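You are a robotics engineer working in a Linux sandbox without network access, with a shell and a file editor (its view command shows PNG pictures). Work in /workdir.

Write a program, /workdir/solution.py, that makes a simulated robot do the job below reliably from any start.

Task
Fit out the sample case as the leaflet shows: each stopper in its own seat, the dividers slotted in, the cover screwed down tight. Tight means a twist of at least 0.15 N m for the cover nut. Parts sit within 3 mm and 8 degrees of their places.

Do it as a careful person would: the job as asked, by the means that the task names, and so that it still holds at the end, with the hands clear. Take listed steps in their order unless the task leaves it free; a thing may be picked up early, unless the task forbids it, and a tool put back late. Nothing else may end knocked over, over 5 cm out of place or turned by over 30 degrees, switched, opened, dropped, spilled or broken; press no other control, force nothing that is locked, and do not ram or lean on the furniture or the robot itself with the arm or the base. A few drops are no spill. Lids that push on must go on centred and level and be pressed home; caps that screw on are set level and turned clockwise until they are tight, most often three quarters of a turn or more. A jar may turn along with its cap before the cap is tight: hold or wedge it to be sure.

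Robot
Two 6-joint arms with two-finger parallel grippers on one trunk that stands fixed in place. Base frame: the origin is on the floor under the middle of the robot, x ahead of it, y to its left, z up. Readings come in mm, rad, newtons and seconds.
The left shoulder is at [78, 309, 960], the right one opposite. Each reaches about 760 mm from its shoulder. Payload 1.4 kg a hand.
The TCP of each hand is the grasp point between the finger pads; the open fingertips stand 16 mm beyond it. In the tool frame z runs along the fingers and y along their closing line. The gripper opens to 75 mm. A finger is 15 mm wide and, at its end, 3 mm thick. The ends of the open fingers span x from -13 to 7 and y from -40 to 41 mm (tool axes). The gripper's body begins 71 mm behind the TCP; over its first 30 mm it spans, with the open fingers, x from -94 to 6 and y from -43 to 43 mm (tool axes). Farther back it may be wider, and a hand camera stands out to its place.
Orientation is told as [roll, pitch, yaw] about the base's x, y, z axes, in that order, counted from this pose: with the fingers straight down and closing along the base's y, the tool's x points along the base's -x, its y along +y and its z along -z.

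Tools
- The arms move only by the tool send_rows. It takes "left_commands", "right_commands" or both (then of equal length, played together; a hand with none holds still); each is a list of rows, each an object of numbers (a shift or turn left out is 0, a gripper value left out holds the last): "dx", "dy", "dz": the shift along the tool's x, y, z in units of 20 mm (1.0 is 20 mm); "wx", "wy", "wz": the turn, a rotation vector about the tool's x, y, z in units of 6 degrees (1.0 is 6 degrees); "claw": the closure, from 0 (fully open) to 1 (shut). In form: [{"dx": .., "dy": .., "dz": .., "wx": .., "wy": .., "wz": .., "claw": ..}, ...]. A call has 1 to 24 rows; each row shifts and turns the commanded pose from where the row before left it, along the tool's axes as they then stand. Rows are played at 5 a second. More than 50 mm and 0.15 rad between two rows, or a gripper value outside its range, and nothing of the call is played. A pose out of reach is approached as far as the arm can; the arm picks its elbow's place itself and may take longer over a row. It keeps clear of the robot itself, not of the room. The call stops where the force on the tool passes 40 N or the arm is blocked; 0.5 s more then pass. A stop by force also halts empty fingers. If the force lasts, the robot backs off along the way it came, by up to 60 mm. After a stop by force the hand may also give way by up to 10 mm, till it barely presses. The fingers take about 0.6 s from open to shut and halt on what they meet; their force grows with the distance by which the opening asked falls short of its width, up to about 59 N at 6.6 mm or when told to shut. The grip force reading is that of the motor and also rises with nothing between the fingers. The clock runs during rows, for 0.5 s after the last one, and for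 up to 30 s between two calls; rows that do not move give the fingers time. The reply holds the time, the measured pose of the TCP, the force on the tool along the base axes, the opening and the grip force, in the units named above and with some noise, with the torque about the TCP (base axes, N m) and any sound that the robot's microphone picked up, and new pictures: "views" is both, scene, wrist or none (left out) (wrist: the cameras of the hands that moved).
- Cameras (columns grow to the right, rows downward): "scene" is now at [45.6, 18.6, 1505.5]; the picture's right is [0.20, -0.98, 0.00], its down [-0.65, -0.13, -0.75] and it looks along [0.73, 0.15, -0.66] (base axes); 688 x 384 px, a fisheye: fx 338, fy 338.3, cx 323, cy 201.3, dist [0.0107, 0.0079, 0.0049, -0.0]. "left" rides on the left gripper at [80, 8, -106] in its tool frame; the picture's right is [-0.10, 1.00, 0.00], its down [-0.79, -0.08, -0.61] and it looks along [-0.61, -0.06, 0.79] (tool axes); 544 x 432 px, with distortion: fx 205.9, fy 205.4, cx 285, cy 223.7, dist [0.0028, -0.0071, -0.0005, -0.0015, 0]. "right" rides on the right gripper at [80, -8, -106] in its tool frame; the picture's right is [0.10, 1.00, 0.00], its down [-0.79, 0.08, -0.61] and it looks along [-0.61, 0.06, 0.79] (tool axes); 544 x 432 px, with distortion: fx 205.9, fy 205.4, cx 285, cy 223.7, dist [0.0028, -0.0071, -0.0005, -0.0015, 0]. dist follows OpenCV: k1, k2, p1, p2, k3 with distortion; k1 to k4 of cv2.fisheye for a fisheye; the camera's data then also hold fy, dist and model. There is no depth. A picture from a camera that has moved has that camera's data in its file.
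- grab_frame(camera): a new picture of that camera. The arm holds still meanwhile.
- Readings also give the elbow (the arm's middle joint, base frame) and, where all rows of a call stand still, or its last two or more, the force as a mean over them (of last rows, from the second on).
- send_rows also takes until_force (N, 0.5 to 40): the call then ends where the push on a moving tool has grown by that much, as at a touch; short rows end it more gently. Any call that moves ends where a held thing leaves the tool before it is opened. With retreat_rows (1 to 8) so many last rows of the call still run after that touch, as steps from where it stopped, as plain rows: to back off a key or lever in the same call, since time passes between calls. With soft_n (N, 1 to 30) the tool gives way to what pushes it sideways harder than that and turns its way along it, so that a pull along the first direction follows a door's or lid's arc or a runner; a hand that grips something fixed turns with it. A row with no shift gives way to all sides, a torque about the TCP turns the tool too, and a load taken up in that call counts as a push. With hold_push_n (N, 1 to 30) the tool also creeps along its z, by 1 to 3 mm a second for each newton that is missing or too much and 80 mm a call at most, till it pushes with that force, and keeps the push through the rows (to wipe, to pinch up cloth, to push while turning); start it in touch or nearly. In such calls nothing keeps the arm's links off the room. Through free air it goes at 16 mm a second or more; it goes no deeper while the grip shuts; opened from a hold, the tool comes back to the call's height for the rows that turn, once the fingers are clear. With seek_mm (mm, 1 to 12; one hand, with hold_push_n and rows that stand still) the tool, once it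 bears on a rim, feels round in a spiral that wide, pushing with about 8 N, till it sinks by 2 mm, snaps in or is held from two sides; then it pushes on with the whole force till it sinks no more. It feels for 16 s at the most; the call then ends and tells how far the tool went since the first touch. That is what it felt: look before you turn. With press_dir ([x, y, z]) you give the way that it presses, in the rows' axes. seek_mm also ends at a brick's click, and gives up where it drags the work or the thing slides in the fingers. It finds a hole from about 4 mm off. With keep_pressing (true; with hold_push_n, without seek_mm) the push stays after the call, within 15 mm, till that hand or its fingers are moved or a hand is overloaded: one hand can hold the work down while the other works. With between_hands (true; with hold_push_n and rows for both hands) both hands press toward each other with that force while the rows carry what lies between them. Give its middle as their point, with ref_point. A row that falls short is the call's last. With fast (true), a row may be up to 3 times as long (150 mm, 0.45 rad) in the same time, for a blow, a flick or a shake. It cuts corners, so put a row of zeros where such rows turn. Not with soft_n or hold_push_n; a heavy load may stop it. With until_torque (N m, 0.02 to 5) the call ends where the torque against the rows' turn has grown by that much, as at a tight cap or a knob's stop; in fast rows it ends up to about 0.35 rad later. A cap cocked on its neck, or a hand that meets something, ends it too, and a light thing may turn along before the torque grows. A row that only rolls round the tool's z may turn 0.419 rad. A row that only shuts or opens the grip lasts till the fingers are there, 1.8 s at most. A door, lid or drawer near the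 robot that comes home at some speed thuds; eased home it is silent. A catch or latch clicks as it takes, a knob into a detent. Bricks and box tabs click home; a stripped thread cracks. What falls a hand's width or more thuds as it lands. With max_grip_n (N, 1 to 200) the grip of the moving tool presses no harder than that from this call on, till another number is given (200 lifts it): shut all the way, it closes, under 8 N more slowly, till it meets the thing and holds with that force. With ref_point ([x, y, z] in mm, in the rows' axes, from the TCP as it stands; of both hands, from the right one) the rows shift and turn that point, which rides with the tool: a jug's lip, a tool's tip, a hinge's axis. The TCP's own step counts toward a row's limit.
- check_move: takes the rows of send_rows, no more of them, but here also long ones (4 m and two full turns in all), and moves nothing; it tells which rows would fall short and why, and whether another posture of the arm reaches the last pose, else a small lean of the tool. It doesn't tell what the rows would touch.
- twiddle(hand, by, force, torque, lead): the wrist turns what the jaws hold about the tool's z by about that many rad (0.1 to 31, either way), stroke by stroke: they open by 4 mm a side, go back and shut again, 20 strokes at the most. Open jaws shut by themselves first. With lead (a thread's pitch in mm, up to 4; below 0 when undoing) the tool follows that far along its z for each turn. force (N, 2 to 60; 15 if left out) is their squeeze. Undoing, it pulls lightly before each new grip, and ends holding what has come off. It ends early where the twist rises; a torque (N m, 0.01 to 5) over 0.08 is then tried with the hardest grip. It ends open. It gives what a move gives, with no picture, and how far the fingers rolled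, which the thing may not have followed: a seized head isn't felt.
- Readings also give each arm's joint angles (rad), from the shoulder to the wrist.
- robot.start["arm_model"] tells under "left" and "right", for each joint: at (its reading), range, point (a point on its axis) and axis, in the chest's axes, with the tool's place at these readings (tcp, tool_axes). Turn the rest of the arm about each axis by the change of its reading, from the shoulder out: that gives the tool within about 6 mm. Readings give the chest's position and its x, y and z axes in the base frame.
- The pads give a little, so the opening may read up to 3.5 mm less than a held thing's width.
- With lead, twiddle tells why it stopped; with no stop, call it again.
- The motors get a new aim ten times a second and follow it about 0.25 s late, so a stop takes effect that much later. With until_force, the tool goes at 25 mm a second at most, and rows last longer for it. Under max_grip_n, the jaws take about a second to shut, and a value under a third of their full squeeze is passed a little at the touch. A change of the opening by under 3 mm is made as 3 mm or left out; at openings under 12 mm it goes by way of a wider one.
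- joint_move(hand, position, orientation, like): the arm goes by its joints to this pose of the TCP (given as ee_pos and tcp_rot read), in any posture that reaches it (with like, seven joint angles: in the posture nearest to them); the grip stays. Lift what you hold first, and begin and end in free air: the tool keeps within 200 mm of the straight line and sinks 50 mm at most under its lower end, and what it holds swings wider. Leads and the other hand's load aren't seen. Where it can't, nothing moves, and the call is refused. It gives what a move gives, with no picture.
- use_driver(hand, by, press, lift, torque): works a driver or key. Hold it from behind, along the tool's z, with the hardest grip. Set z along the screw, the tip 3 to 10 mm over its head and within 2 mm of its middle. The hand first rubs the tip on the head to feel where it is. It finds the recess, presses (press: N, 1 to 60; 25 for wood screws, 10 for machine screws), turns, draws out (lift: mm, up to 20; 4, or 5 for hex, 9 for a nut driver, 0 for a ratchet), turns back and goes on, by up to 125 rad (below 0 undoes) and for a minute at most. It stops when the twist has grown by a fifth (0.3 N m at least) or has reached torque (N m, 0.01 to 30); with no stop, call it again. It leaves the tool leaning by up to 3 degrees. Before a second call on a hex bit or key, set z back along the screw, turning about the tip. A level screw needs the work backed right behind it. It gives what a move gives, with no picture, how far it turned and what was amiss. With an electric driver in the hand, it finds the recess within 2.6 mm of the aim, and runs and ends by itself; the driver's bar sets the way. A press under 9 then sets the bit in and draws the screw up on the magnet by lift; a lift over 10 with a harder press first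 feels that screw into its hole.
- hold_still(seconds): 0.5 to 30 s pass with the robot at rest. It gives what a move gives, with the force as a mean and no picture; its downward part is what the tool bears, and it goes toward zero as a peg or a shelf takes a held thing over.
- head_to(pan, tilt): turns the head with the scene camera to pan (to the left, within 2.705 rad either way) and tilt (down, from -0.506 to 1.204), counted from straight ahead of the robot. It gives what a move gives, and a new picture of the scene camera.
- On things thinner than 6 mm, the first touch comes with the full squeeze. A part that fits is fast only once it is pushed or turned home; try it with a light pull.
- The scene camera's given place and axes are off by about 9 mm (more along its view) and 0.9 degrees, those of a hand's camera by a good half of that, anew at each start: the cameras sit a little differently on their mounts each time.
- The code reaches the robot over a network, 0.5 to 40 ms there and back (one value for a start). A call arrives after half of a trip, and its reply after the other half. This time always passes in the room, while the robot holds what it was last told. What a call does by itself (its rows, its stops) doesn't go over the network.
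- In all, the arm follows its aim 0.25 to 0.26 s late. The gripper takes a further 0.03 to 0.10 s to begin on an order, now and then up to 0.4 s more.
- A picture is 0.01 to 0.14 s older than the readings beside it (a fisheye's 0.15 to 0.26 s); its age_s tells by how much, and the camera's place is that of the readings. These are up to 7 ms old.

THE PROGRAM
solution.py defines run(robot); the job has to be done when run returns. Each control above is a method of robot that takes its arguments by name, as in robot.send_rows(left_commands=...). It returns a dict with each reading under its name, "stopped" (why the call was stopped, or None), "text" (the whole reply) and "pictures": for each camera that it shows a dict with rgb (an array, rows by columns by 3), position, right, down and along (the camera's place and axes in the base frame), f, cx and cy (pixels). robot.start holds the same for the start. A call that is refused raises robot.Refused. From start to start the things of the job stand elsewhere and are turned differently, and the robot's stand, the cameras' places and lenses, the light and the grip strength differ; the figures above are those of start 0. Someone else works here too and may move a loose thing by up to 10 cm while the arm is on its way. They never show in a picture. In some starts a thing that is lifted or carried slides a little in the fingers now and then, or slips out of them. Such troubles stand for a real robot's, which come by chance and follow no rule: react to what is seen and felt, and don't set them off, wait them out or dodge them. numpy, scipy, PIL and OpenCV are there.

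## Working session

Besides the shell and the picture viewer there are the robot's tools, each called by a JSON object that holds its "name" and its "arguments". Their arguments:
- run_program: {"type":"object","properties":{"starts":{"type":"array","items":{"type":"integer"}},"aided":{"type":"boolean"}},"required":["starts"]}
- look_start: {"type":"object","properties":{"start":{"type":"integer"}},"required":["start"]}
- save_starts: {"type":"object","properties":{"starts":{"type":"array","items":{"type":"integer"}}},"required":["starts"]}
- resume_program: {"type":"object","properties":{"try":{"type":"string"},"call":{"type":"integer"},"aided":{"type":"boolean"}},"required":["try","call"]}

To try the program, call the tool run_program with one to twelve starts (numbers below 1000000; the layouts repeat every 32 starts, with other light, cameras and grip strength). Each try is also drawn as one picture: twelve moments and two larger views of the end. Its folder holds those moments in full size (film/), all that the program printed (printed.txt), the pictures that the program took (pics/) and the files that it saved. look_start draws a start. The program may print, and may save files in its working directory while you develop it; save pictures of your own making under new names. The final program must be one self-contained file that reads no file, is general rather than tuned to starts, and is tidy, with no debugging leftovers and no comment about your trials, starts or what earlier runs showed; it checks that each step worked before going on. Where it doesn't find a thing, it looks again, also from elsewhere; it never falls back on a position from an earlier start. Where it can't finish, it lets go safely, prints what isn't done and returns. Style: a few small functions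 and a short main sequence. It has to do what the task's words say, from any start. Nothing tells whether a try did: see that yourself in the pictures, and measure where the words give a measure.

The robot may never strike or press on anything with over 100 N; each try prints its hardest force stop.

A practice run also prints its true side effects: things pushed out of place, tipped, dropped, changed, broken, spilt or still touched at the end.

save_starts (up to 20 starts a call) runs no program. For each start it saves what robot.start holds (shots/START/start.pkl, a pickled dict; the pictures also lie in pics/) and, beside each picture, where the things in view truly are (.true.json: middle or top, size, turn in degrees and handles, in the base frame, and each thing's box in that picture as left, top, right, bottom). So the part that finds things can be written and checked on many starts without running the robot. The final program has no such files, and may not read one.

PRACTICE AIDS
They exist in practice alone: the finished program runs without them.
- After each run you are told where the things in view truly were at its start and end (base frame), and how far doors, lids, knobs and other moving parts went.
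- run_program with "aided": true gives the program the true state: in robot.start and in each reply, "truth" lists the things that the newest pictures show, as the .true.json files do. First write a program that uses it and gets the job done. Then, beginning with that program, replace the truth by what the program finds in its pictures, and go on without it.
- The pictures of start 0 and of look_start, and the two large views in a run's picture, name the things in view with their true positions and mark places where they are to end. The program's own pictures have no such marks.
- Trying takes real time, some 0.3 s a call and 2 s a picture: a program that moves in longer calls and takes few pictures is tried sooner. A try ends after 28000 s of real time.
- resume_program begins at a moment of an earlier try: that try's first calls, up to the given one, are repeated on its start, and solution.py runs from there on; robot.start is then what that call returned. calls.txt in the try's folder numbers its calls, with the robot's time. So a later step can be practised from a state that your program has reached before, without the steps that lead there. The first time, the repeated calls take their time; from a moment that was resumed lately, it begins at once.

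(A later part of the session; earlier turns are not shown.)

{"name": "run_program", "arguments": {"starts": [102,135,168,201,234,267,300,333,366,399,432,465]}}

```text
start 102: the program ran to its end; ended at 2714 s after 1720 calls; force stops 0; side effects: none; picture: runs/064_start102/film.png
truly, at the start (base frame, mm): sample case middle [585.0, 3.0, 770.0], turned -90.0 degrees; long wine cork middle [471.0, -421.0, 760.0], turned -91.0 degrees; natural wine cork middle [474.0, -268.0, 760.0], turned -91.0 degrees; fat sparkling cork middle [470.0, -472.0, 763.0], turned -91.0 degrees; dark granule cork middle [473.0, -319.0, 759.0], turned -91.0 degrees; short wine cork middle [472.0, -370.0, 759.0], turned -91.0 degrees; plastic-top stopper middle [544.0, -372.0, 764.0], turned -91.0 degrees; wood-top stopper middle [542.0, -474.0, 765.0], turned -91.0 degrees; jar bung middle [546.0, -270.0, 760.0], turned -91.0 degrees; metal-top stopper middle [545.0, -321.0, 764.0], turned -91.0 degrees; tapered flask cork middle [543.0, -423.0, 764.0], turned -91.0 degrees; long divider middle [722.0, -48.0, 766.0], turned -95.0 degrees; short divider middle [628.0, -289.0, 766.0], turned -102.0 degrees; short divider middle [663.0, -296.0, 766.0], turned -102.0 degrees; short divider middle [698.0, -304.0, 766.0], turned -102.0 degrees; short divider middle [733.0, -311.0, 766.0], turned -102.0 degrees
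truly, at the end (base frame, mm): sample case middle [563.0, -7.0, 770.0], turned -92.0 degrees; long wine cork middle [531.0, 113.0, 761.0], turned -92.0 degrees; natural wine cork middle [529.0, 53.0, 760.0], turned -92.0 degrees; fat sparkling cork middle [527.0, -6.0, 763.0], turned -92.0 degrees; dark granule cork middle [525.0, -66.0, 760.0], turned -91.0 degrees; short wine cork middle [525.0, -127.0, 759.0], turned -92.0 degrees; plastic-top stopper middle [602.0, 112.0, 764.0], turned -62.0 degrees; wood-top stopper middle [600.0, 52.0, 765.0], turned -91.0 degrees; metal-top stopper middle [596.0, -67.0, 764.0], turned -92.0 degrees; tapered flask cork middle [594.0, -128.0, 764.0], turned -92.0 degrees; long divider middle [563.0, -7.0, 766.0], turned -92.0 degrees; short divider middle [560.0, -97.0, 766.0], turned 178.0 degrees; short divider middle [562.0, -37.0, 766.0], turned 178.0 degrees; short divider middle [564.0, 23.0, 766.0], turned 178.0 degrees; short divider middle [566.0, 83.0, 766.0], turned 178.0 degrees; case cover middle [563.0, -6.0, 799.0], turned -92.0 degrees
The case is fitted out and its cover is screwed down.

start 135: the program ran to its end; ended at 2898 s after 1881 calls; force stops 0; side effects: none; picture: runs/064_start135/film.png
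truly, at the start (base frame, mm): sample case middle [566.0, 14.0, 770.0], turned -93.0 degrees; long wine cork middle [477.0, -414.0, 760.0], turned -99.0 degrees; natural wine cork middle [501.0, -263.0, 760.0], turned -99.0 degrees; fat sparkling cork middle [470.0, -465.0, 763.0], turned -99.0 degrees; dark granule cork middle [493.0, -313.0, 759.0], turned -99.0 degrees; short wine cork middle [485.0, -364.0, 759.0], turned -99.0 degrees; plastic-top stopper middle [556.0, -375.0, 764.0], turned -99.0 degrees; wood-top stopper middle [541.0, -476.0, 765.0], turned -99.0 degrees; jar bung middle [572.0, -274.0, 760.0], turned -99.0 degrees; metal-top stopper middle [564.0, -324.0, 764.0], turned -99.0 degrees; tapered flask cork middle [549.0, -425.0, 764.0], turned -99.0 degrees; long divider middle [723.0, 39.0, 766.0], turned -96.0 degrees; short divider middle [709.0, -335.0, 766.0], turned -72.0 degrees; short divider middle [743.0, -324.0, 766.0], turned -72.0 degrees; short divider middle [778.0, -313.0, 766.0], turned -72.0 degrees; short divider middle [812.0, -301.0, 766.0], turned -72.0 degrees
truly, at the end (base frame, mm): sample case middle [545.0, -2.0, 770.0], turned -95.0 degrees; long wine cork middle [520.0, 119.0, 761.0], turned -95.0 degrees; natural wine cork middle [515.0, 60.0, 760.0], turned -95.0 degrees; fat sparkling cork middle [509.0, -1.0, 763.0], turned -95.0 degrees; dark granule cork middle [504.0, -60.0, 760.0], turned -95.0 degrees; short wine cork middle [500.0, -119.0, 759.0], turned -95.0 degrees; plastic-top stopper middle [591.0, 114.0, 764.0], turned -85.0 degrees; wood-top stopper middle [584.0, 55.0, 765.0], turned -85.0 degrees; metal-top stopper middle [574.0, -66.0, 765.0], turned -105.0 degrees; long divider middle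 [545.0, -2.0, 766.0], turned -95.0 degrees; short divider middle [542.0, -32.0, 766.0], turned -5.0 degrees; short divider middle [548.0, 28.0, 766.0], turned -5.0 degrees; short divider middle [553.0, 87.0, 766.0], turned -5.0 degrees; case cover middle [544.0, -3.0, 799.0], turned -95.0 degrees; cover nut middle [503.0, 160.0, 796.0], turned -97.0 degrees; cover nut middle [586.0, -164.0, 796.0], turned -165.0 degrees
Trouble: the cover nut isn't where it was.
Trouble: the long rack isn't where it was.
Trouble: the right arm was stopped: stopped in row 1 (right hand): the held thing left the tool; the commanded pose is now the measured one.
Trouble: the nut isn't level on its stud.
The case is fitted out and its cover is screwed down.

start 168: the program ran to its end; ended at 3147 s after 2377 calls; force stops 0; side effects: show cross is still touched; picture: runs/064_start168/film.png
truly, at the start (base frame, mm): sample case middle [569.0, -4.0, 770.0], turned -95.0 degrees; long wine cork middle [455.0, -382.0, 760.0], turned -91.0 degrees; natural wine cork middle [459.0, -229.0, 760.0], turned -91.0 degrees; fat sparkling cork middle [454.0, -433.0, 763.0], turned -91.0 degrees; dark granule cork middle [458.0, -280.0, 759.0], turned -91.0 degrees; short wine cork middle [456.0, -331.0, 759.0], turned -91.0 degrees; plastic-top stopper middle [528.0, -333.0, 764.0], turned -91.0 degrees; wood-top stopper middle [526.0, -435.0, 765.0], turned -91.0 degrees; jar bung middle [531.0, -231.0, 760.0], turned -91.0 degrees; metal-top stopper middle [530.0, -282.0, 764.0], turned -91.0 degrees; tapered flask cork middle [527.0, -384.0, 764.0], turned -91.0 degrees; long divider middle [743.0, 31.0, 766.0], turned -99.0 degrees; short divider middle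 [658.0, -331.0, 766.0], turned -77.0 degrees; short divider middle [693.0, -323.0, 766.0], turned -77.0 degrees; short divider middle [728.0, -314.0, 766.0], turned -77.0 degrees; short divider middle [763.0, -306.0, 766.0], turned -77.0 degrees
truly, at the end (base frame, mm): sample case middle [641.0, 65.0, 770.0], turned -71.0 degrees; long wine cork middle [568.0, 167.0, 761.0], turned -70.0 degrees; natural wine cork middle [587.0, 112.0, 760.0], turned -71.0 degrees; fat sparkling cork middle [608.0, 55.0, 763.0], turned -71.0 degrees; dark granule cork middle [627.0, -2.0, 760.0], turned -71.0 degrees; short wine cork middle [647.0, -60.0, 759.0], turned -71.0 degrees; plastic-top stopper middle [634.0, 190.0, 764.0], turned -40.0 degrees; wood-top stopper middle [655.0, 134.0, 766.0], turned -50.0 degrees; jar bung middle [674.0, 77.0, 760.0], turned -71.0 degrees; metal-top stopper middle [694.0, 20.0, 764.0], turned -71.0 degrees; tapered flask cork middle [714.0, -37.0, 764.0], turned -70.0 degrees; long divider middle [641.0, 65.0, 766.0], turned -71.0 degrees; short divider middle [667.0, -357.0, 766.0], turned -38.0 degrees; short divider middle [525.0, -465.0, 950.0], turned -21.0 degrees; short divider middle [631.0, 93.0, 766.0], turned 19.0 degrees; short divider middle [611.0, 150.0, 766.0], turned 19.0 degrees
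Trouble: the short divider isn't where it was.
Trouble: the short divider doesn't go into its slots.
Trouble: the short divider doesn't go into its slots.
Trouble: the short divider doesn't go into its slots.
Trouble: the short divider doesn't go into its slots.
Trouble: the short divider doesn't go into its slots.
Trouble: the short divider doesn't go into its slots.
Trouble: the short divider doesn't go into its slots.
Trouble: the short divider doesn't go into its slots.
Not done: a short divider slotted in; a short divider slotted in; the short rack turned back; the long wine cork checked again; the natural wine cork checked again; the fat sparkling cork checked again; the dark granule cork checked again; the short wine cork checked again; the plastic-top stopper checked again; the wood-top stopper checked again; the jar bung checked again; the metal-top stopper checked again; the tapered flask cork checked again; the cover laid on; a nut screwed tight; a nut screwed tight; a nut screwed tight; a nut screwed tight; the case pushed back

start 201: the program ran to its end; ended at 3499 s after 2340 calls; force stops 1, the hardest at 40 N; side effects: none; picture: runs/064_start201/film.png
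truly, at the start (base frame, mm): sample case middle [577.0, 6.0, 770.0], turned -95.0 degrees; long wine cork middle [488.0, -387.0, 760.0], turned -88.0 degrees; natural wine cork middle [482.0, -234.0, 760.0], turned -88.0 degrees; fat sparkling cork middle [490.0, -438.0, 763.0], turned -88.0 degrees; dark granule cork middle [484.0, -285.0, 759.0], turned -88.0 degrees; short wine cork middle [486.0, -336.0, 759.0], turned -88.0 degrees; plastic-top stopper middle [558.0, -334.0, 764.0], turned -88.0 degrees; wood-top stopper middle [562.0, -435.0, 765.0], turned -88.0 degrees; jar bung middle [554.0, -232.0, 760.0], turned -88.0 degrees; metal-top stopper middle [556.0, -283.0, 764.0], turned -88.0 degrees; tapered flask cork middle [560.0, -385.0, 764.0], turned -88.0 degrees; long divider middle [728.0, 42.0, 766.0], turned -97.0 degrees; short divider middle [643.0, -354.0, 766.0], turned -95.0 degrees; short divider middle [679.0, -357.0, 766.0], turned -95.0 degrees; short divider middle [715.0, -361.0, 766.0], turned -95.0 degrees; short divider middle [750.0, -364.0, 766.0], turned -95.0 degrees
truly, at the end (base frame, mm): sample case middle [558.0, 3.0, 770.0], turned -96.0 degrees; long wine cork middle [536.0, 127.0, 761.0], turned -96.0 degrees; natural wine cork middle [530.0, 66.0, 760.0], turned -96.0 degrees; fat sparkling cork middle [523.0, 6.0, 763.0], turned -96.0 degrees; dark granule cork middle [516.0, -54.0, 760.0], turned -95.0 degrees; short wine cork middle [511.0, -111.0, 759.0], turned -96.0 degrees; plastic-top stopper middle [606.0, 119.0, 764.0], turned -77.0 degrees; wood-top stopper middle [599.0, 59.0, 765.0], turned -97.0 degrees; metal-top stopper middle [586.0, -60.0, 764.0], turned -97.0 degrees; long divider middle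 [558.0, 3.0, 766.0], turned -96.0 degrees; short divider middle [548.0, -87.0, 766.0], turned -6.0 degrees; short divider middle [555.0, -27.0, 766.0], turned -6.0 degrees; short divider middle [562.0, 33.0, 766.0], turned -6.0 degrees; short divider middle [568.0, 93.0, 766.0], turned -6.0 degrees; case cover middle [557.0, 4.0, 799.0], turned -96.0 degrees; cover nut middle [629.0, 154.0, 796.0], turned -41.0 degrees
Trouble: the left arm was stopped: stopped in row 10 (left hand): the held thing left the tool; the commanded pose is now the measured one.
The cover nut has fallen out of the fingers.
Trouble: the cover nut isn't where it was.
Trouble: the right arm was stopped: stopped in row 4 (right hand): the force on the tool passed its limit at 40 N (the readings are from after the stop); the commanded pose is now the measured one.
Trouble: the long divider isn't where it was.
Trouble: the long divider isn't where it was.
Trouble: the long divider isn't where it was.
Trouble: the right arm was stopped: stopped in row 1 (right hand): the held thing left the tool; the commanded pose is now the measured one.
Trouble: the right arm can't reach [ 696. -282.  795.].
Trouble: the left arm was stopped: stopped in row 6 (left hand): the held thing left the tool; the commanded pose is now the measured one.
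The cover nut has fallen out of the fingers.
Trouble: the right arm can't reach [ 516. -140.  809.].
Trouble: the right arm was stopped: stopped in row 6 (right hand): the held thing left the tool; the commanded pose is now the measured one.
The cover nut has fallen out of the fingers.
The case is fitted out and its cover is screwed down.

start 234: the program ran to its end; ended at 3151 s after 2095 calls; force stops 0; side effects: none; picture: runs/064_start234/film.png
truly, at the start (base frame, mm): sample case middle [586.0, 7.0, 770.0], turned -85.0 degrees; long wine cork middle [454.0, -374.0, 760.0], turned -89.0 degrees; natural wine cork middle [451.0, -221.0, 760.0], turned -89.0 degrees; fat sparkling cork middle [455.0, -425.0, 763.0], turned -89.0 degrees; dark granule cork middle [452.0, -272.0, 759.0], turned -89.0 degrees; short wine cork middle [453.0, -323.0, 759.0], turned -89.0 degrees; plastic-top stopper middle [525.0, -321.0, 764.0], turned -89.0 degrees; wood-top stopper middle [527.0, -423.0, 765.0], turned -89.0 degrees; jar bung middle [523.0, -219.0, 760.0], turned -89.0 degrees; metal-top stopper middle [524.0, -270.0, 764.0], turned -89.0 degrees; tapered flask cork middle [526.0, -372.0, 764.0], turned -89.0 degrees; long divider middle [737.0, 11.0, 766.0], turned -91.0 degrees; short divider middle [658.0, -303.0, 766.0], turned -69.0 degrees; short divider middle [692.0, -290.0, 766.0], turned -69.0 degrees; short divider middle [725.0, -277.0, 766.0], turned -69.0 degrees; short divider middle [759.0, -264.0, 766.0], turned -69.0 degrees
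truly, at the end (base frame, mm): sample case middle [565.0, 0.0, 770.0], turned -86.0 degrees; long wine cork middle [522.0, 119.0, 761.0], turned -86.0 degrees; natural wine cork middle [527.0, 59.0, 760.0], turned -86.0 degrees; fat sparkling cork middle [530.0, 0.0, 763.0], turned -85.0 degrees; dark granule cork middle [535.0, -62.0, 760.0], turned -86.0 degrees; short wine cork middle [539.0, -122.0, 759.0], turned -86.0 degrees; plastic-top stopper middle [592.0, 123.0, 764.0], turned -56.0 degrees; wood-top stopper middle [596.0, 63.0, 765.0], turned -86.0 degrees; metal-top stopper middle [605.0, -57.0, 764.0], turned -86.0 degrees; tapered flask cork middle [608.0, -117.0, 765.0], turned -86.0 degrees; long divider middle [566.0, 0.0, 766.0], turned -86.0 degrees; short divider middle [572.0, -89.0, 766.0], turned 4.0 degrees; short divider middle [568.0, -30.0, 766.0], turned 4.0 degrees; short divider middle [564.0, 30.0, 766.0], turned 4.0 degrees; short divider middle [559.0, 90.0, 766.0], turned 4.0 degrees; case cover middle [565.0, 1.0, 799.0], turned -86.0 degrees
Trouble: the right arm was stopped: stopped in row 9 (right hand): the held thing left the tool; the commanded pose is now the measured one.
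The cover nut has fallen out of the fingers.
Trouble: the right arm was stopped: stopped in row 6 (right hand): the held thing left the tool; the commanded pose is now the measured one.
The cover nut has fallen out of the fingers.
Trouble: the plastic-top stopper doesn't go into its ring.
Trouble: the jar bung doesn't go into its ring.
Trouble: the nut isn't level on its stud.
The case is fitted out and its cover is screwed down.

start 267: the program ran to its end; ended at 2827 s after 1859 calls; force stops 0; side effects: none; picture: runs/064_start267/film.png
truly, at the start (base frame, mm): sample case middle [597.0, -14.0, 770.0], turned -92.0 degrees; long wine cork middle [463.0, -380.0, 760.0], turned -94.0 degrees; natural wine cork middle [473.0, -227.0, 760.0], turned -94.0 degrees; fat sparkling cork middle [460.0, -431.0, 763.0], turned -94.0 degrees; dark granule cork middle [470.0, -278.0, 759.0], turned -94.0 degrees; short wine cork middle [467.0, -329.0, 759.0], turned -94.0 degrees; plastic-top stopper middle [539.0, -333.0, 764.0], turned -94.0 degrees; wood-top stopper middle [532.0, -435.0, 765.0], turned -94.0 degrees; jar bung middle [545.0, -232.0, 760.0], turned -94.0 degrees; metal-top stopper middle [542.0, -283.0, 764.0], turned -94.0 degrees; tapered flask cork middle [535.0, -384.0, 764.0], turned -94.0 degrees; long divider middle [740.0, 32.0, 766.0], turned -88.0 degrees; short divider middle [638.0, -309.0, 766.0], turned -116.0 degrees; short divider middle [670.0, -325.0, 766.0], turned -116.0 degrees; short divider middle [702.0, -341.0, 766.0], turned -116.0 degrees; short divider middle [735.0, -356.0, 766.0], turned -116.0 degrees
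truly, at the end (base frame, mm): sample case middle [575.0, -2.0, 770.0], turned -92.0 degrees; long wine cork middle [545.0, 121.0, 761.0], turned -92.0 degrees; natural wine cork middle [543.0, 59.0, 760.0], turned -92.0 degrees; fat sparkling cork middle [540.0, -1.0, 763.0], turned -92.0 degrees; dark granule cork middle [537.0, -62.0, 760.0], turned -92.0 degrees; short wine cork middle [536.0, -120.0, 759.0], turned -92.0 degrees; plastic-top stopper middle [615.0, 116.0, 764.0], turned -63.0 degrees; wood-top stopper middle [613.0, 56.0, 766.0], turned -72.0 degrees; metal-top stopper middle [608.0, -64.0, 764.0], turned -92.0 degrees; tapered flask cork middle [604.0, -123.0, 765.0], turned -92.0 degrees; long divider middle [576.0, -2.0, 766.0], turned -92.0 degrees; short divider middle [572.0, -92.0, 766.0], turned 178.0 degrees; short divider middle [575.0, -32.0, 766.0], turned 178.0 degrees; short divider middle [577.0, 28.0, 766.0], turned 178.0 degrees; short divider middle [579.0, 88.0, 766.0], turned 178.0 degrees; case cover middle [575.0, -1.0, 799.0], turned -92.0 degrees
The case is fitted out and its cover is screwed down.

start 300: the program ran to its end; ended at 2893 s after 1898 calls; force stops 0; side effects: none; picture: runs/064_start300/film.png
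truly, at the start (base frame, mm): sample case middle [579.0, 3.0, 770.0], turned -84.0 degrees; long wine cork middle [454.0, -388.0, 760.0], turned -94.0 degrees; natural wine cork middle [464.0, -235.0, 760.0], turned -94.0 degrees; fat sparkling cork middle [450.0, -439.0, 763.0], turned -94.0 degrees; dark granule cork middle [460.0, -286.0, 759.0], turned -94.0 degrees; short wine cork middle [457.0, -337.0, 759.0], turned -94.0 degrees; plastic-top stopper middle [529.0, -341.0, 764.0], turned -94.0 degrees; wood-top stopper middle [522.0, -443.0, 765.0], turned -94.0 degrees; jar bung middle [536.0, -240.0, 760.0], turned -94.0 degrees; metal-top stopper middle [532.0, -291.0, 764.0], turned -94.0 degrees; tapered flask cork middle [526.0, -392.0, 764.0], turned -94.0 degrees; long divider middle [725.0, 5.0, 766.0], turned -92.0 degrees; short divider middle [666.0, -319.0, 766.0], turned -106.0 degrees; short divider middle [701.0, -329.0, 766.0], turned -106.0 degrees; short divider middle [735.0, -339.0, 766.0], turned -106.0 degrees; short divider middle [770.0, -349.0, 766.0], turned -106.0 degrees
truly, at the end (base frame, mm): sample case middle [557.0, 0.0, 770.0], turned -86.0 degrees; long wine cork middle [513.0, 115.0, 761.0], turned -86.0 degrees; natural wine cork middle [518.0, 57.0, 760.0], turned -86.0 degrees; fat sparkling cork middle [522.0, -2.0, 763.0], turned -85.0 degrees; dark granule cork middle [527.0, -61.0, 760.0], turned -86.0 degrees; short wine cork middle [531.0, -122.0, 759.0], turned -86.0 degrees; plastic-top stopper middle [583.0, 123.0, 764.0], turned -66.0 degrees; wood-top stopper middle [588.0, 62.0, 765.0], turned -56.0 degrees; metal-top stopper middle [596.0, -57.0, 764.0], turned -86.0 degrees; long divider middle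 [557.0, 0.0, 766.0], turned -86.0 degrees; short divider middle [564.0, -90.0, 766.0], turned -176.0 degrees; short divider middle [559.0, -30.0, 766.0], turned -176.0 degrees; short divider middle [555.0, 29.0, 766.0], turned -176.0 degrees; short divider middle [550.0, 90.0, 766.0], turned -175.0 degrees; case cover middle [557.0, -1.0, 799.0], turned -85.0 degrees; cover nut middle [490.0, 153.0, 796.0], turned -135.0 degrees
Trouble: the right arm was stopped: stopped in row 7 (right hand): the held thing left the tool; the commanded pose is now the measured one.
The cover nut has fallen out of the fingers.
Trouble: the long wine cork doesn't sit right.
Trouble: the right arm was stopped: stopped in row 1 (right hand): the held thing left the tool; the commanded pose is now the measured one.
Trouble: the left arm was stopped: stopped in row 9 (left hand): the held thing left the tool; the commanded pose is now the measured one.
The cover nut has fallen out of the fingers.
The case is fitted out and its cover is screwed down.

start 333: the program ran to its end; ended at 2727 s after 1759 calls; force stops 0; side effects: none; picture: runs/064_start333/film.png
truly, at the start (base frame, mm): sample case middle [584.0, -2.0, 770.0], turned -80.0 degrees; long wine cork middle [475.0, -407.0, 760.0], turned -76.0 degrees; natural wine cork middle [438.0, -259.0, 760.0], turned -76.0 degrees; fat sparkling cork middle [487.0, -457.0, 763.0], turned -76.0 degrees; dark granule cork middle [450.0, -308.0, 759.0], turned -76.0 degrees; short wine cork middle [463.0, -358.0, 759.0], turned -76.0 degrees; plastic-top stopper middle [533.0, -340.0, 764.0], turned -76.0 degrees; wood-top stopper middle [557.0, -439.0, 765.0], turned -76.0 degrees; jar bung middle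 [508.0, -241.0, 760.0], turned -76.0 degrees; metal-top stopper middle [520.0, -291.0, 764.0], turned -76.0 degrees; tapered flask cork middle [545.0, -390.0, 764.0], turned -76.0 degrees; long divider middle [738.0, -28.0, 766.0], turned -92.0 degrees; short divider middle [691.0, -279.0, 766.0], turned -114.0 degrees; short divider middle [723.0, -293.0, 766.0], turned -114.0 degrees; short divider middle [756.0, -308.0, 766.0], turned -114.0 degrees; short divider middle [789.0, -323.0, 766.0], turned -114.0 degrees
truly, at the end (base frame, mm): sample case middle [561.0, -3.0, 770.0], turned -81.0 degrees; long wine cork middle [507.0, 108.0, 760.0], turned -81.0 degrees; natural wine cork middle [516.0, 49.0, 760.0], turned -81.0 degrees; fat sparkling cork middle [526.0, -10.0, 763.0], turned -81.0 degrees; dark granule cork middle [535.0, -69.0, 760.0], turned -81.0 degrees; short wine cork middle [545.0, -128.0, 759.0], turned -80.0 degrees; plastic-top stopper middle [576.0, 121.0, 764.0], turned -31.0 degrees; wood-top stopper middle [586.0, 61.0, 765.0], turned -52.0 degrees; metal-top stopper middle [605.0, -58.0, 766.0], turned -71.0 degrees; tapered flask cork middle [613.0, -116.0, 765.0], turned -111.0 degrees; long divider middle [561.0, -3.0, 766.0], turned -81.0 degrees; short divider middle [575.0, -92.0, 766.0], turned -171.0 degrees; short divider middle [566.0, -33.0, 766.0], turned -171.0 degrees; short divider middle [557.0, 27.0, 766.0], turned -171.0 degrees; short divider middle [547.0, 85.0, 766.0], turned -171.0 degrees; case cover middle [561.0, -2.0, 799.0], turned -81.0 degrees
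The case is fitted out and its cover is screwed down.

start 366: the program ran to its end; ended at 2657 s after 1723 calls; force stops 0; side effects: none; picture: runs/064_start366/film.png
truly, at the start (base frame, mm): sample case middle [602.0, -10.0, 770.0], turned -93.0 degrees; long wine cork middle [491.0, -425.0, 760.0], turned -90.0 degrees; natural wine cork middle [491.0, -272.0, 760.0], turned -90.0 degrees; fat sparkling cork middle [491.0, -476.0, 763.0], turned -90.0 degrees; dark granule cork middle [491.0, -323.0, 759.0], turned -90.0 degrees; short wine cork middle [491.0, -374.0, 759.0], turned -90.0 degrees; plastic-top stopper middle [563.0, -374.0, 764.0], turned -90.0 degrees; wood-top stopper middle [563.0, -476.0, 765.0], turned -90.0 degrees; jar bung middle [563.0, -272.0, 760.0], turned -90.0 degrees; metal-top stopper middle [563.0, -323.0, 764.0], turned -90.0 degrees; tapered flask cork middle [563.0, -425.0, 764.0], turned -90.0 degrees; long divider middle [743.0, 12.0, 766.0], turned -86.0 degrees; short divider middle [652.0, -310.0, 766.0], turned -64.0 degrees; short divider middle [685.0, -294.0, 766.0], turned -64.0 degrees; short divider middle [717.0, -279.0, 766.0], turned -64.0 degrees; short divider middle [749.0, -263.0, 766.0], turned -64.0 degrees
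truly, at the end (base frame, mm): sample case middle [580.0, -11.0, 770.0], turned -94.0 degrees; long wine cork middle [554.0, 112.0, 761.0], turned -94.0 degrees; natural wine cork middle [549.0, 51.0, 760.0], turned -94.0 degrees; fat sparkling cork middle [546.0, -8.0, 763.0], turned -94.0 degrees; dark granule cork middle [540.0, -68.0, 760.0], turned -94.0 degrees; short wine cork middle [535.0, -128.0, 759.0], turned -94.0 degrees; wood-top stopper middle [620.0, 46.0, 765.0], turned -94.0 degrees; metal-top stopper middle [610.0, -74.0, 766.0], turned -54.0 degrees; tapered flask cork middle [606.0, -133.0, 764.0], turned -94.0 degrees; long divider middle [580.0, -11.0, 766.0], turned -94.0 degrees; short divider middle [573.0, -101.0, 766.0], turned -4.0 degrees; short divider middle [578.0, -41.0, 766.0], turned -4.0 degrees; short divider middle [583.0, 19.0, 766.0], turned -4.0 degrees; short divider middle [587.0, 79.0, 766.0], turned -5.0 degrees; case cover middle [581.0, -12.0, 799.0], turned -94.0 degrees; cover nut middle [647.0, 142.0, 796.0], turned -116.0 degrees
The case is fitted out and its cover is screwed down.

start 399: the program ran to its end; ended at 2891 s after 1918 calls; force stops 0; side effects: none; picture: runs/064_start399/film.png
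truly, at the start (base frame, mm): sample case middle [594.0, 14.0, 770.0], turned -95.0 degrees; long wine cork middle [442.0, -395.0, 760.0], turned -89.0 degrees; natural wine cork middle [440.0, -242.0, 760.0], turned -89.0 degrees; fat sparkling cork middle [443.0, -446.0, 763.0], turned -89.0 degrees; dark granule cork middle [441.0, -293.0, 759.0], turned -89.0 degrees; short wine cork middle [442.0, -344.0, 759.0], turned -89.0 degrees; plastic-top stopper middle [514.0, -343.0, 764.0], turned -89.0 degrees; wood-top stopper middle [515.0, -445.0, 765.0], turned -89.0 degrees; jar bung middle [512.0, -241.0, 760.0], turned -89.0 degrees; metal-top stopper middle [513.0, -292.0, 764.0], turned -89.0 degrees; tapered flask cork middle [514.0, -394.0, 764.0], turned -89.0 degrees; long divider middle [731.0, 50.0, 766.0], turned -95.0 degrees; short divider middle [640.0, -288.0, 766.0], turned -118.0 degrees; short divider middle [672.0, -305.0, 766.0], turned -118.0 degrees; short divider middle [704.0, -322.0, 766.0], turned -118.0 degrees; short divider middle [735.0, -339.0, 766.0], turned -118.0 degrees
truly, at the end (base frame, mm): sample case middle [572.0, 4.0, 770.0], turned -97.0 degrees; long wine cork middle [552.0, 128.0, 761.0], turned -97.0 degrees; natural wine cork middle [544.0, 66.0, 760.0], turned -97.0 degrees; fat sparkling cork middle [537.0, 6.0, 763.0], turned -97.0 degrees; dark granule cork middle [530.0, -51.0, 760.0], turned -97.0 degrees; short wine cork middle [523.0, -111.0, 759.0], turned -97.0 degrees; plastic-top stopper middle [621.0, 119.0, 764.0], turned -67.0 degrees; wood-top stopper middle [614.0, 59.0, 765.0], turned -98.0 degrees; metal-top stopper middle [600.0, -60.0, 766.0], turned -107.0 degrees; tapered flask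 cork middle [593.0, -119.0, 765.0], turned -97.0 degrees; long divider middle [572.0, 4.0, 766.0], turned -97.0 degrees; short divider middle [569.0, -26.0, 766.0], turned 173.0 degrees; short divider middle [576.0, 34.0, 766.0], turned 173.0 degrees; short divider middle [583.0, 94.0, 766.0], turned 173.0 degrees; case cover middle [572.0, 4.0, 799.0], turned -96.0 degrees; cover nut middle [645.0, 154.0, 796.0], turned -119.0 degrees
Trouble: the plastic-top stopper isn't where it was.
Trouble: the left arm was stopped: stopped in row 19 (left hand): the held thing left the tool; the commanded pose is now the measured one.
The case is fitted out and its cover is screwed down.

start 432: the program ran to its end; ended at 2761 s after 1787 calls; force stops 0; side effects: none; picture: runs/064_start432/film.png
truly, at the start (base frame, mm): sample case middle [578.0, 9.0, 770.0], turned -97.0 degrees; long wine cork middle [472.0, -396.0, 760.0], turned -96.0 degrees; natural wine cork middle [487.0, -243.0, 760.0], turned -96.0 degrees; fat sparkling cork middle [467.0, -446.0, 763.0], turned -96.0 degrees; dark granule cork middle [482.0, -294.0, 759.0], turned -96.0 degrees; short wine cork middle [477.0, -345.0, 759.0], turned -96.0 degrees; plastic-top stopper middle [549.0, -352.0, 764.0], turned -96.0 degrees; wood-top stopper middle [539.0, -453.0, 765.0], turned -96.0 degrees; jar bung middle [558.0, -250.0, 760.0], turned -96.0 degrees; metal-top stopper middle [554.0, -301.0, 764.0], turned -96.0 degrees; tapered flask cork middle [544.0, -403.0, 764.0], turned -96.0 degrees; long divider middle [734.0, -48.0, 766.0], turned -96.0 degrees; short divider middle [683.0, -312.0, 766.0], turned -123.0 degrees; short divider middle [713.0, -332.0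, 766.0], turned -123.0 degrees; short divider middle [743.0, -351.0, 766.0], turned -123.0 degrees; short divider middle [773.0, -371.0, 766.0], turned -123.0 degrees
truly, at the end (base frame, mm): sample case middle [556.0, 1.0, 770.0], turned -98.0 degrees; long wine cork middle [538.0, 123.0, 761.0], turned -98.0 degrees; natural wine cork middle [529.0, 64.0, 760.0], turned -98.0 degrees; fat sparkling cork middle [521.0, 5.0, 763.0], turned -98.0 degrees; dark granule cork middle [514.0, -55.0, 760.0], turned -98.0 degrees; short wine cork middle [505.0, -114.0, 759.0], turned -98.0 degrees; plastic-top stopper middle [608.0, 115.0, 765.0], turned -78.0 degrees; wood-top stopper middle [599.0, 55.0, 765.0], turned -98.0 degrees; metal-top stopper middle [583.0, -63.0, 764.0], turned -67.0 degrees; tapered flask cork middle [574.0, -122.0, 765.0], turned -128.0 degrees; long divider middle [557.0, 1.0, 766.0], turned -98.0 degrees; short divider middle [553.0, -29.0, 766.0], turned 172.0 degrees; short divider middle [561.0, 31.0, 766.0], turned 172.0 degrees; short divider middle [569.0, 90.0, 766.0], turned 172.0 degrees; case cover middle [556.0, 0.0, 799.0], turned -98.0 degrees; cover nut middle [523.0, 165.0, 796.0], turned -83.0 degrees
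Trouble: the natural wine cork doesn't sit right.
Trouble: the right arm was stopped: stopped in row 7 (right hand): the held thing left the tool; the commanded pose is now the measured one.
The jar bung has fallen out of the fingers.
The case is fitted out and its cover is screwed down.

start 465: the program ran to its end; ended at 2873 s after 1905 calls; force stops 0; side effects: none; picture: runs/064_start465/film.png
truly, at the start (base frame, mm): sample case middle [609.0, -7.0, 770.0], turned -91.0 degrees; long wine cork middle [467.0, -425.0, 760.0], turned -95.0 degrees; natural wine cork middle [480.0, -272.0, 760.0], turned -95.0 degrees; fat sparkling cork middle [463.0, -476.0, 763.0], turned -95.0 degrees; dark granule cork middle [476.0, -323.0, 759.0], turned -95.0 degrees; short wine cork middle [472.0, -374.0, 759.0], turned -95.0 degrees; plastic-top stopper middle [543.0, -380.0, 764.0], turned -95.0 degrees; wood-top stopper middle [535.0, -482.0, 765.0], turned -95.0 degrees; jar bung middle [552.0, -278.0, 760.0], turned -95.0 degrees; metal-top stopper middle [548.0, -329.0, 764.0], turned -95.0 degrees; tapered flask cork middle [539.0, -431.0, 764.0], turned -95.0 degrees; long divider middle [732.0, 43.0, 766.0], turned -97.0 degrees; short divider middle [665.0, -343.0, 766.0], turned -64.0 degrees; short divider middle [697.0, -328.0, 766.0], turned -64.0 degrees; short divider middle [729.0, -312.0, 766.0], turned -64.0 degrees; short divider middle [762.0, -296.0, 766.0], turned -64.0 degrees
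truly, at the end (base frame, mm): sample case middle [588.0, -7.0, 770.0], turned -92.0 degrees; long wine cork middle [557.0, 114.0, 761.0], turned -92.0 degrees; natural wine cork middle [555.0, 54.0, 760.0], turned -92.0 degrees; fat sparkling cork middle [553.0, -7.0, 763.0], turned -92.0 degrees; dark granule cork middle [552.0, -66.0, 760.0], turned -92.0 degrees; short wine cork middle [550.0, -127.0, 759.0], turned -92.0 degrees; plastic-top stopper middle [626.0, 111.0, 766.0], turned -82.0 degrees; wood-top stopper middle [625.0, 52.0, 765.0], turned -90.0 degrees; metal-top stopper middle [621.0, -68.0, 764.0], turned -92.0 degrees; tapered flask cork middle [619.0, -128.0, 765.0], turned -142.0 degrees; long divider middle [588.0, -8.0, 766.0], turned -92.0 degrees; short divider middle [585.0, -98.0, 766.0], turned -2.0 degrees; short divider middle [587.0, -38.0, 766.0], turned -2.0 degrees; short divider middle [589.0, 22.0, 766.0], turned -2.0 degrees; short divider middle [591.0, 82.0, 766.0], turned -2.0 degrees; case cover middle [587.0, -6.0, 799.0], turned -92.0 degrees
Trouble: the short wine cork isn't where it was.
Trouble: the wood-top stopper isn't in its seat.
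The case is fitted out and its cover is screwed down.
```

```bash
cd /workdir && cmp solution.py tmp/final_1.py && echo same; cat runs/064_start168/printed.txt; wc -l runs/064_start168/calls.txt; ls runs/064_start168 | head; ls runs/064_start168/pics | wc -l
```

```text
same
Trouble: the short divider isn't where it was.
Trouble: the short divider doesn't go into its slots.
Trouble: the short divider doesn't go into its slots.
Trouble: the short divider doesn't go into its slots.
Trouble: the short divider doesn't go into its slots.
Trouble: the short divider doesn't go into its slots.
Trouble: the short divider doesn't go into its slots.
Trouble: the short divider doesn't go into its slots.
Trouble: the short divider doesn't go into its slots.
Not done: a short divider slotted in; a short divider slotted in; the short rack turned back; the long wine cork checked again; the natural wine cork checked again; the fat sparkling cork checked again; the dark granule cork checked again; the short wine cork checked again; the plastic-top stopper checked again; the wood-top stopper checked again; the jar bung checked again; the metal-top stopper checked again; the tapered flask cork checked again; the cover laid on; a nut screwed tight; a nut screwed tight; a nut screwed tight; a nut screwed tight; the case pushed back
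2377 runs/064_start168/calls.txt
calls.txt
film
film.png
pics
printed.txt
solution.py
1122
```

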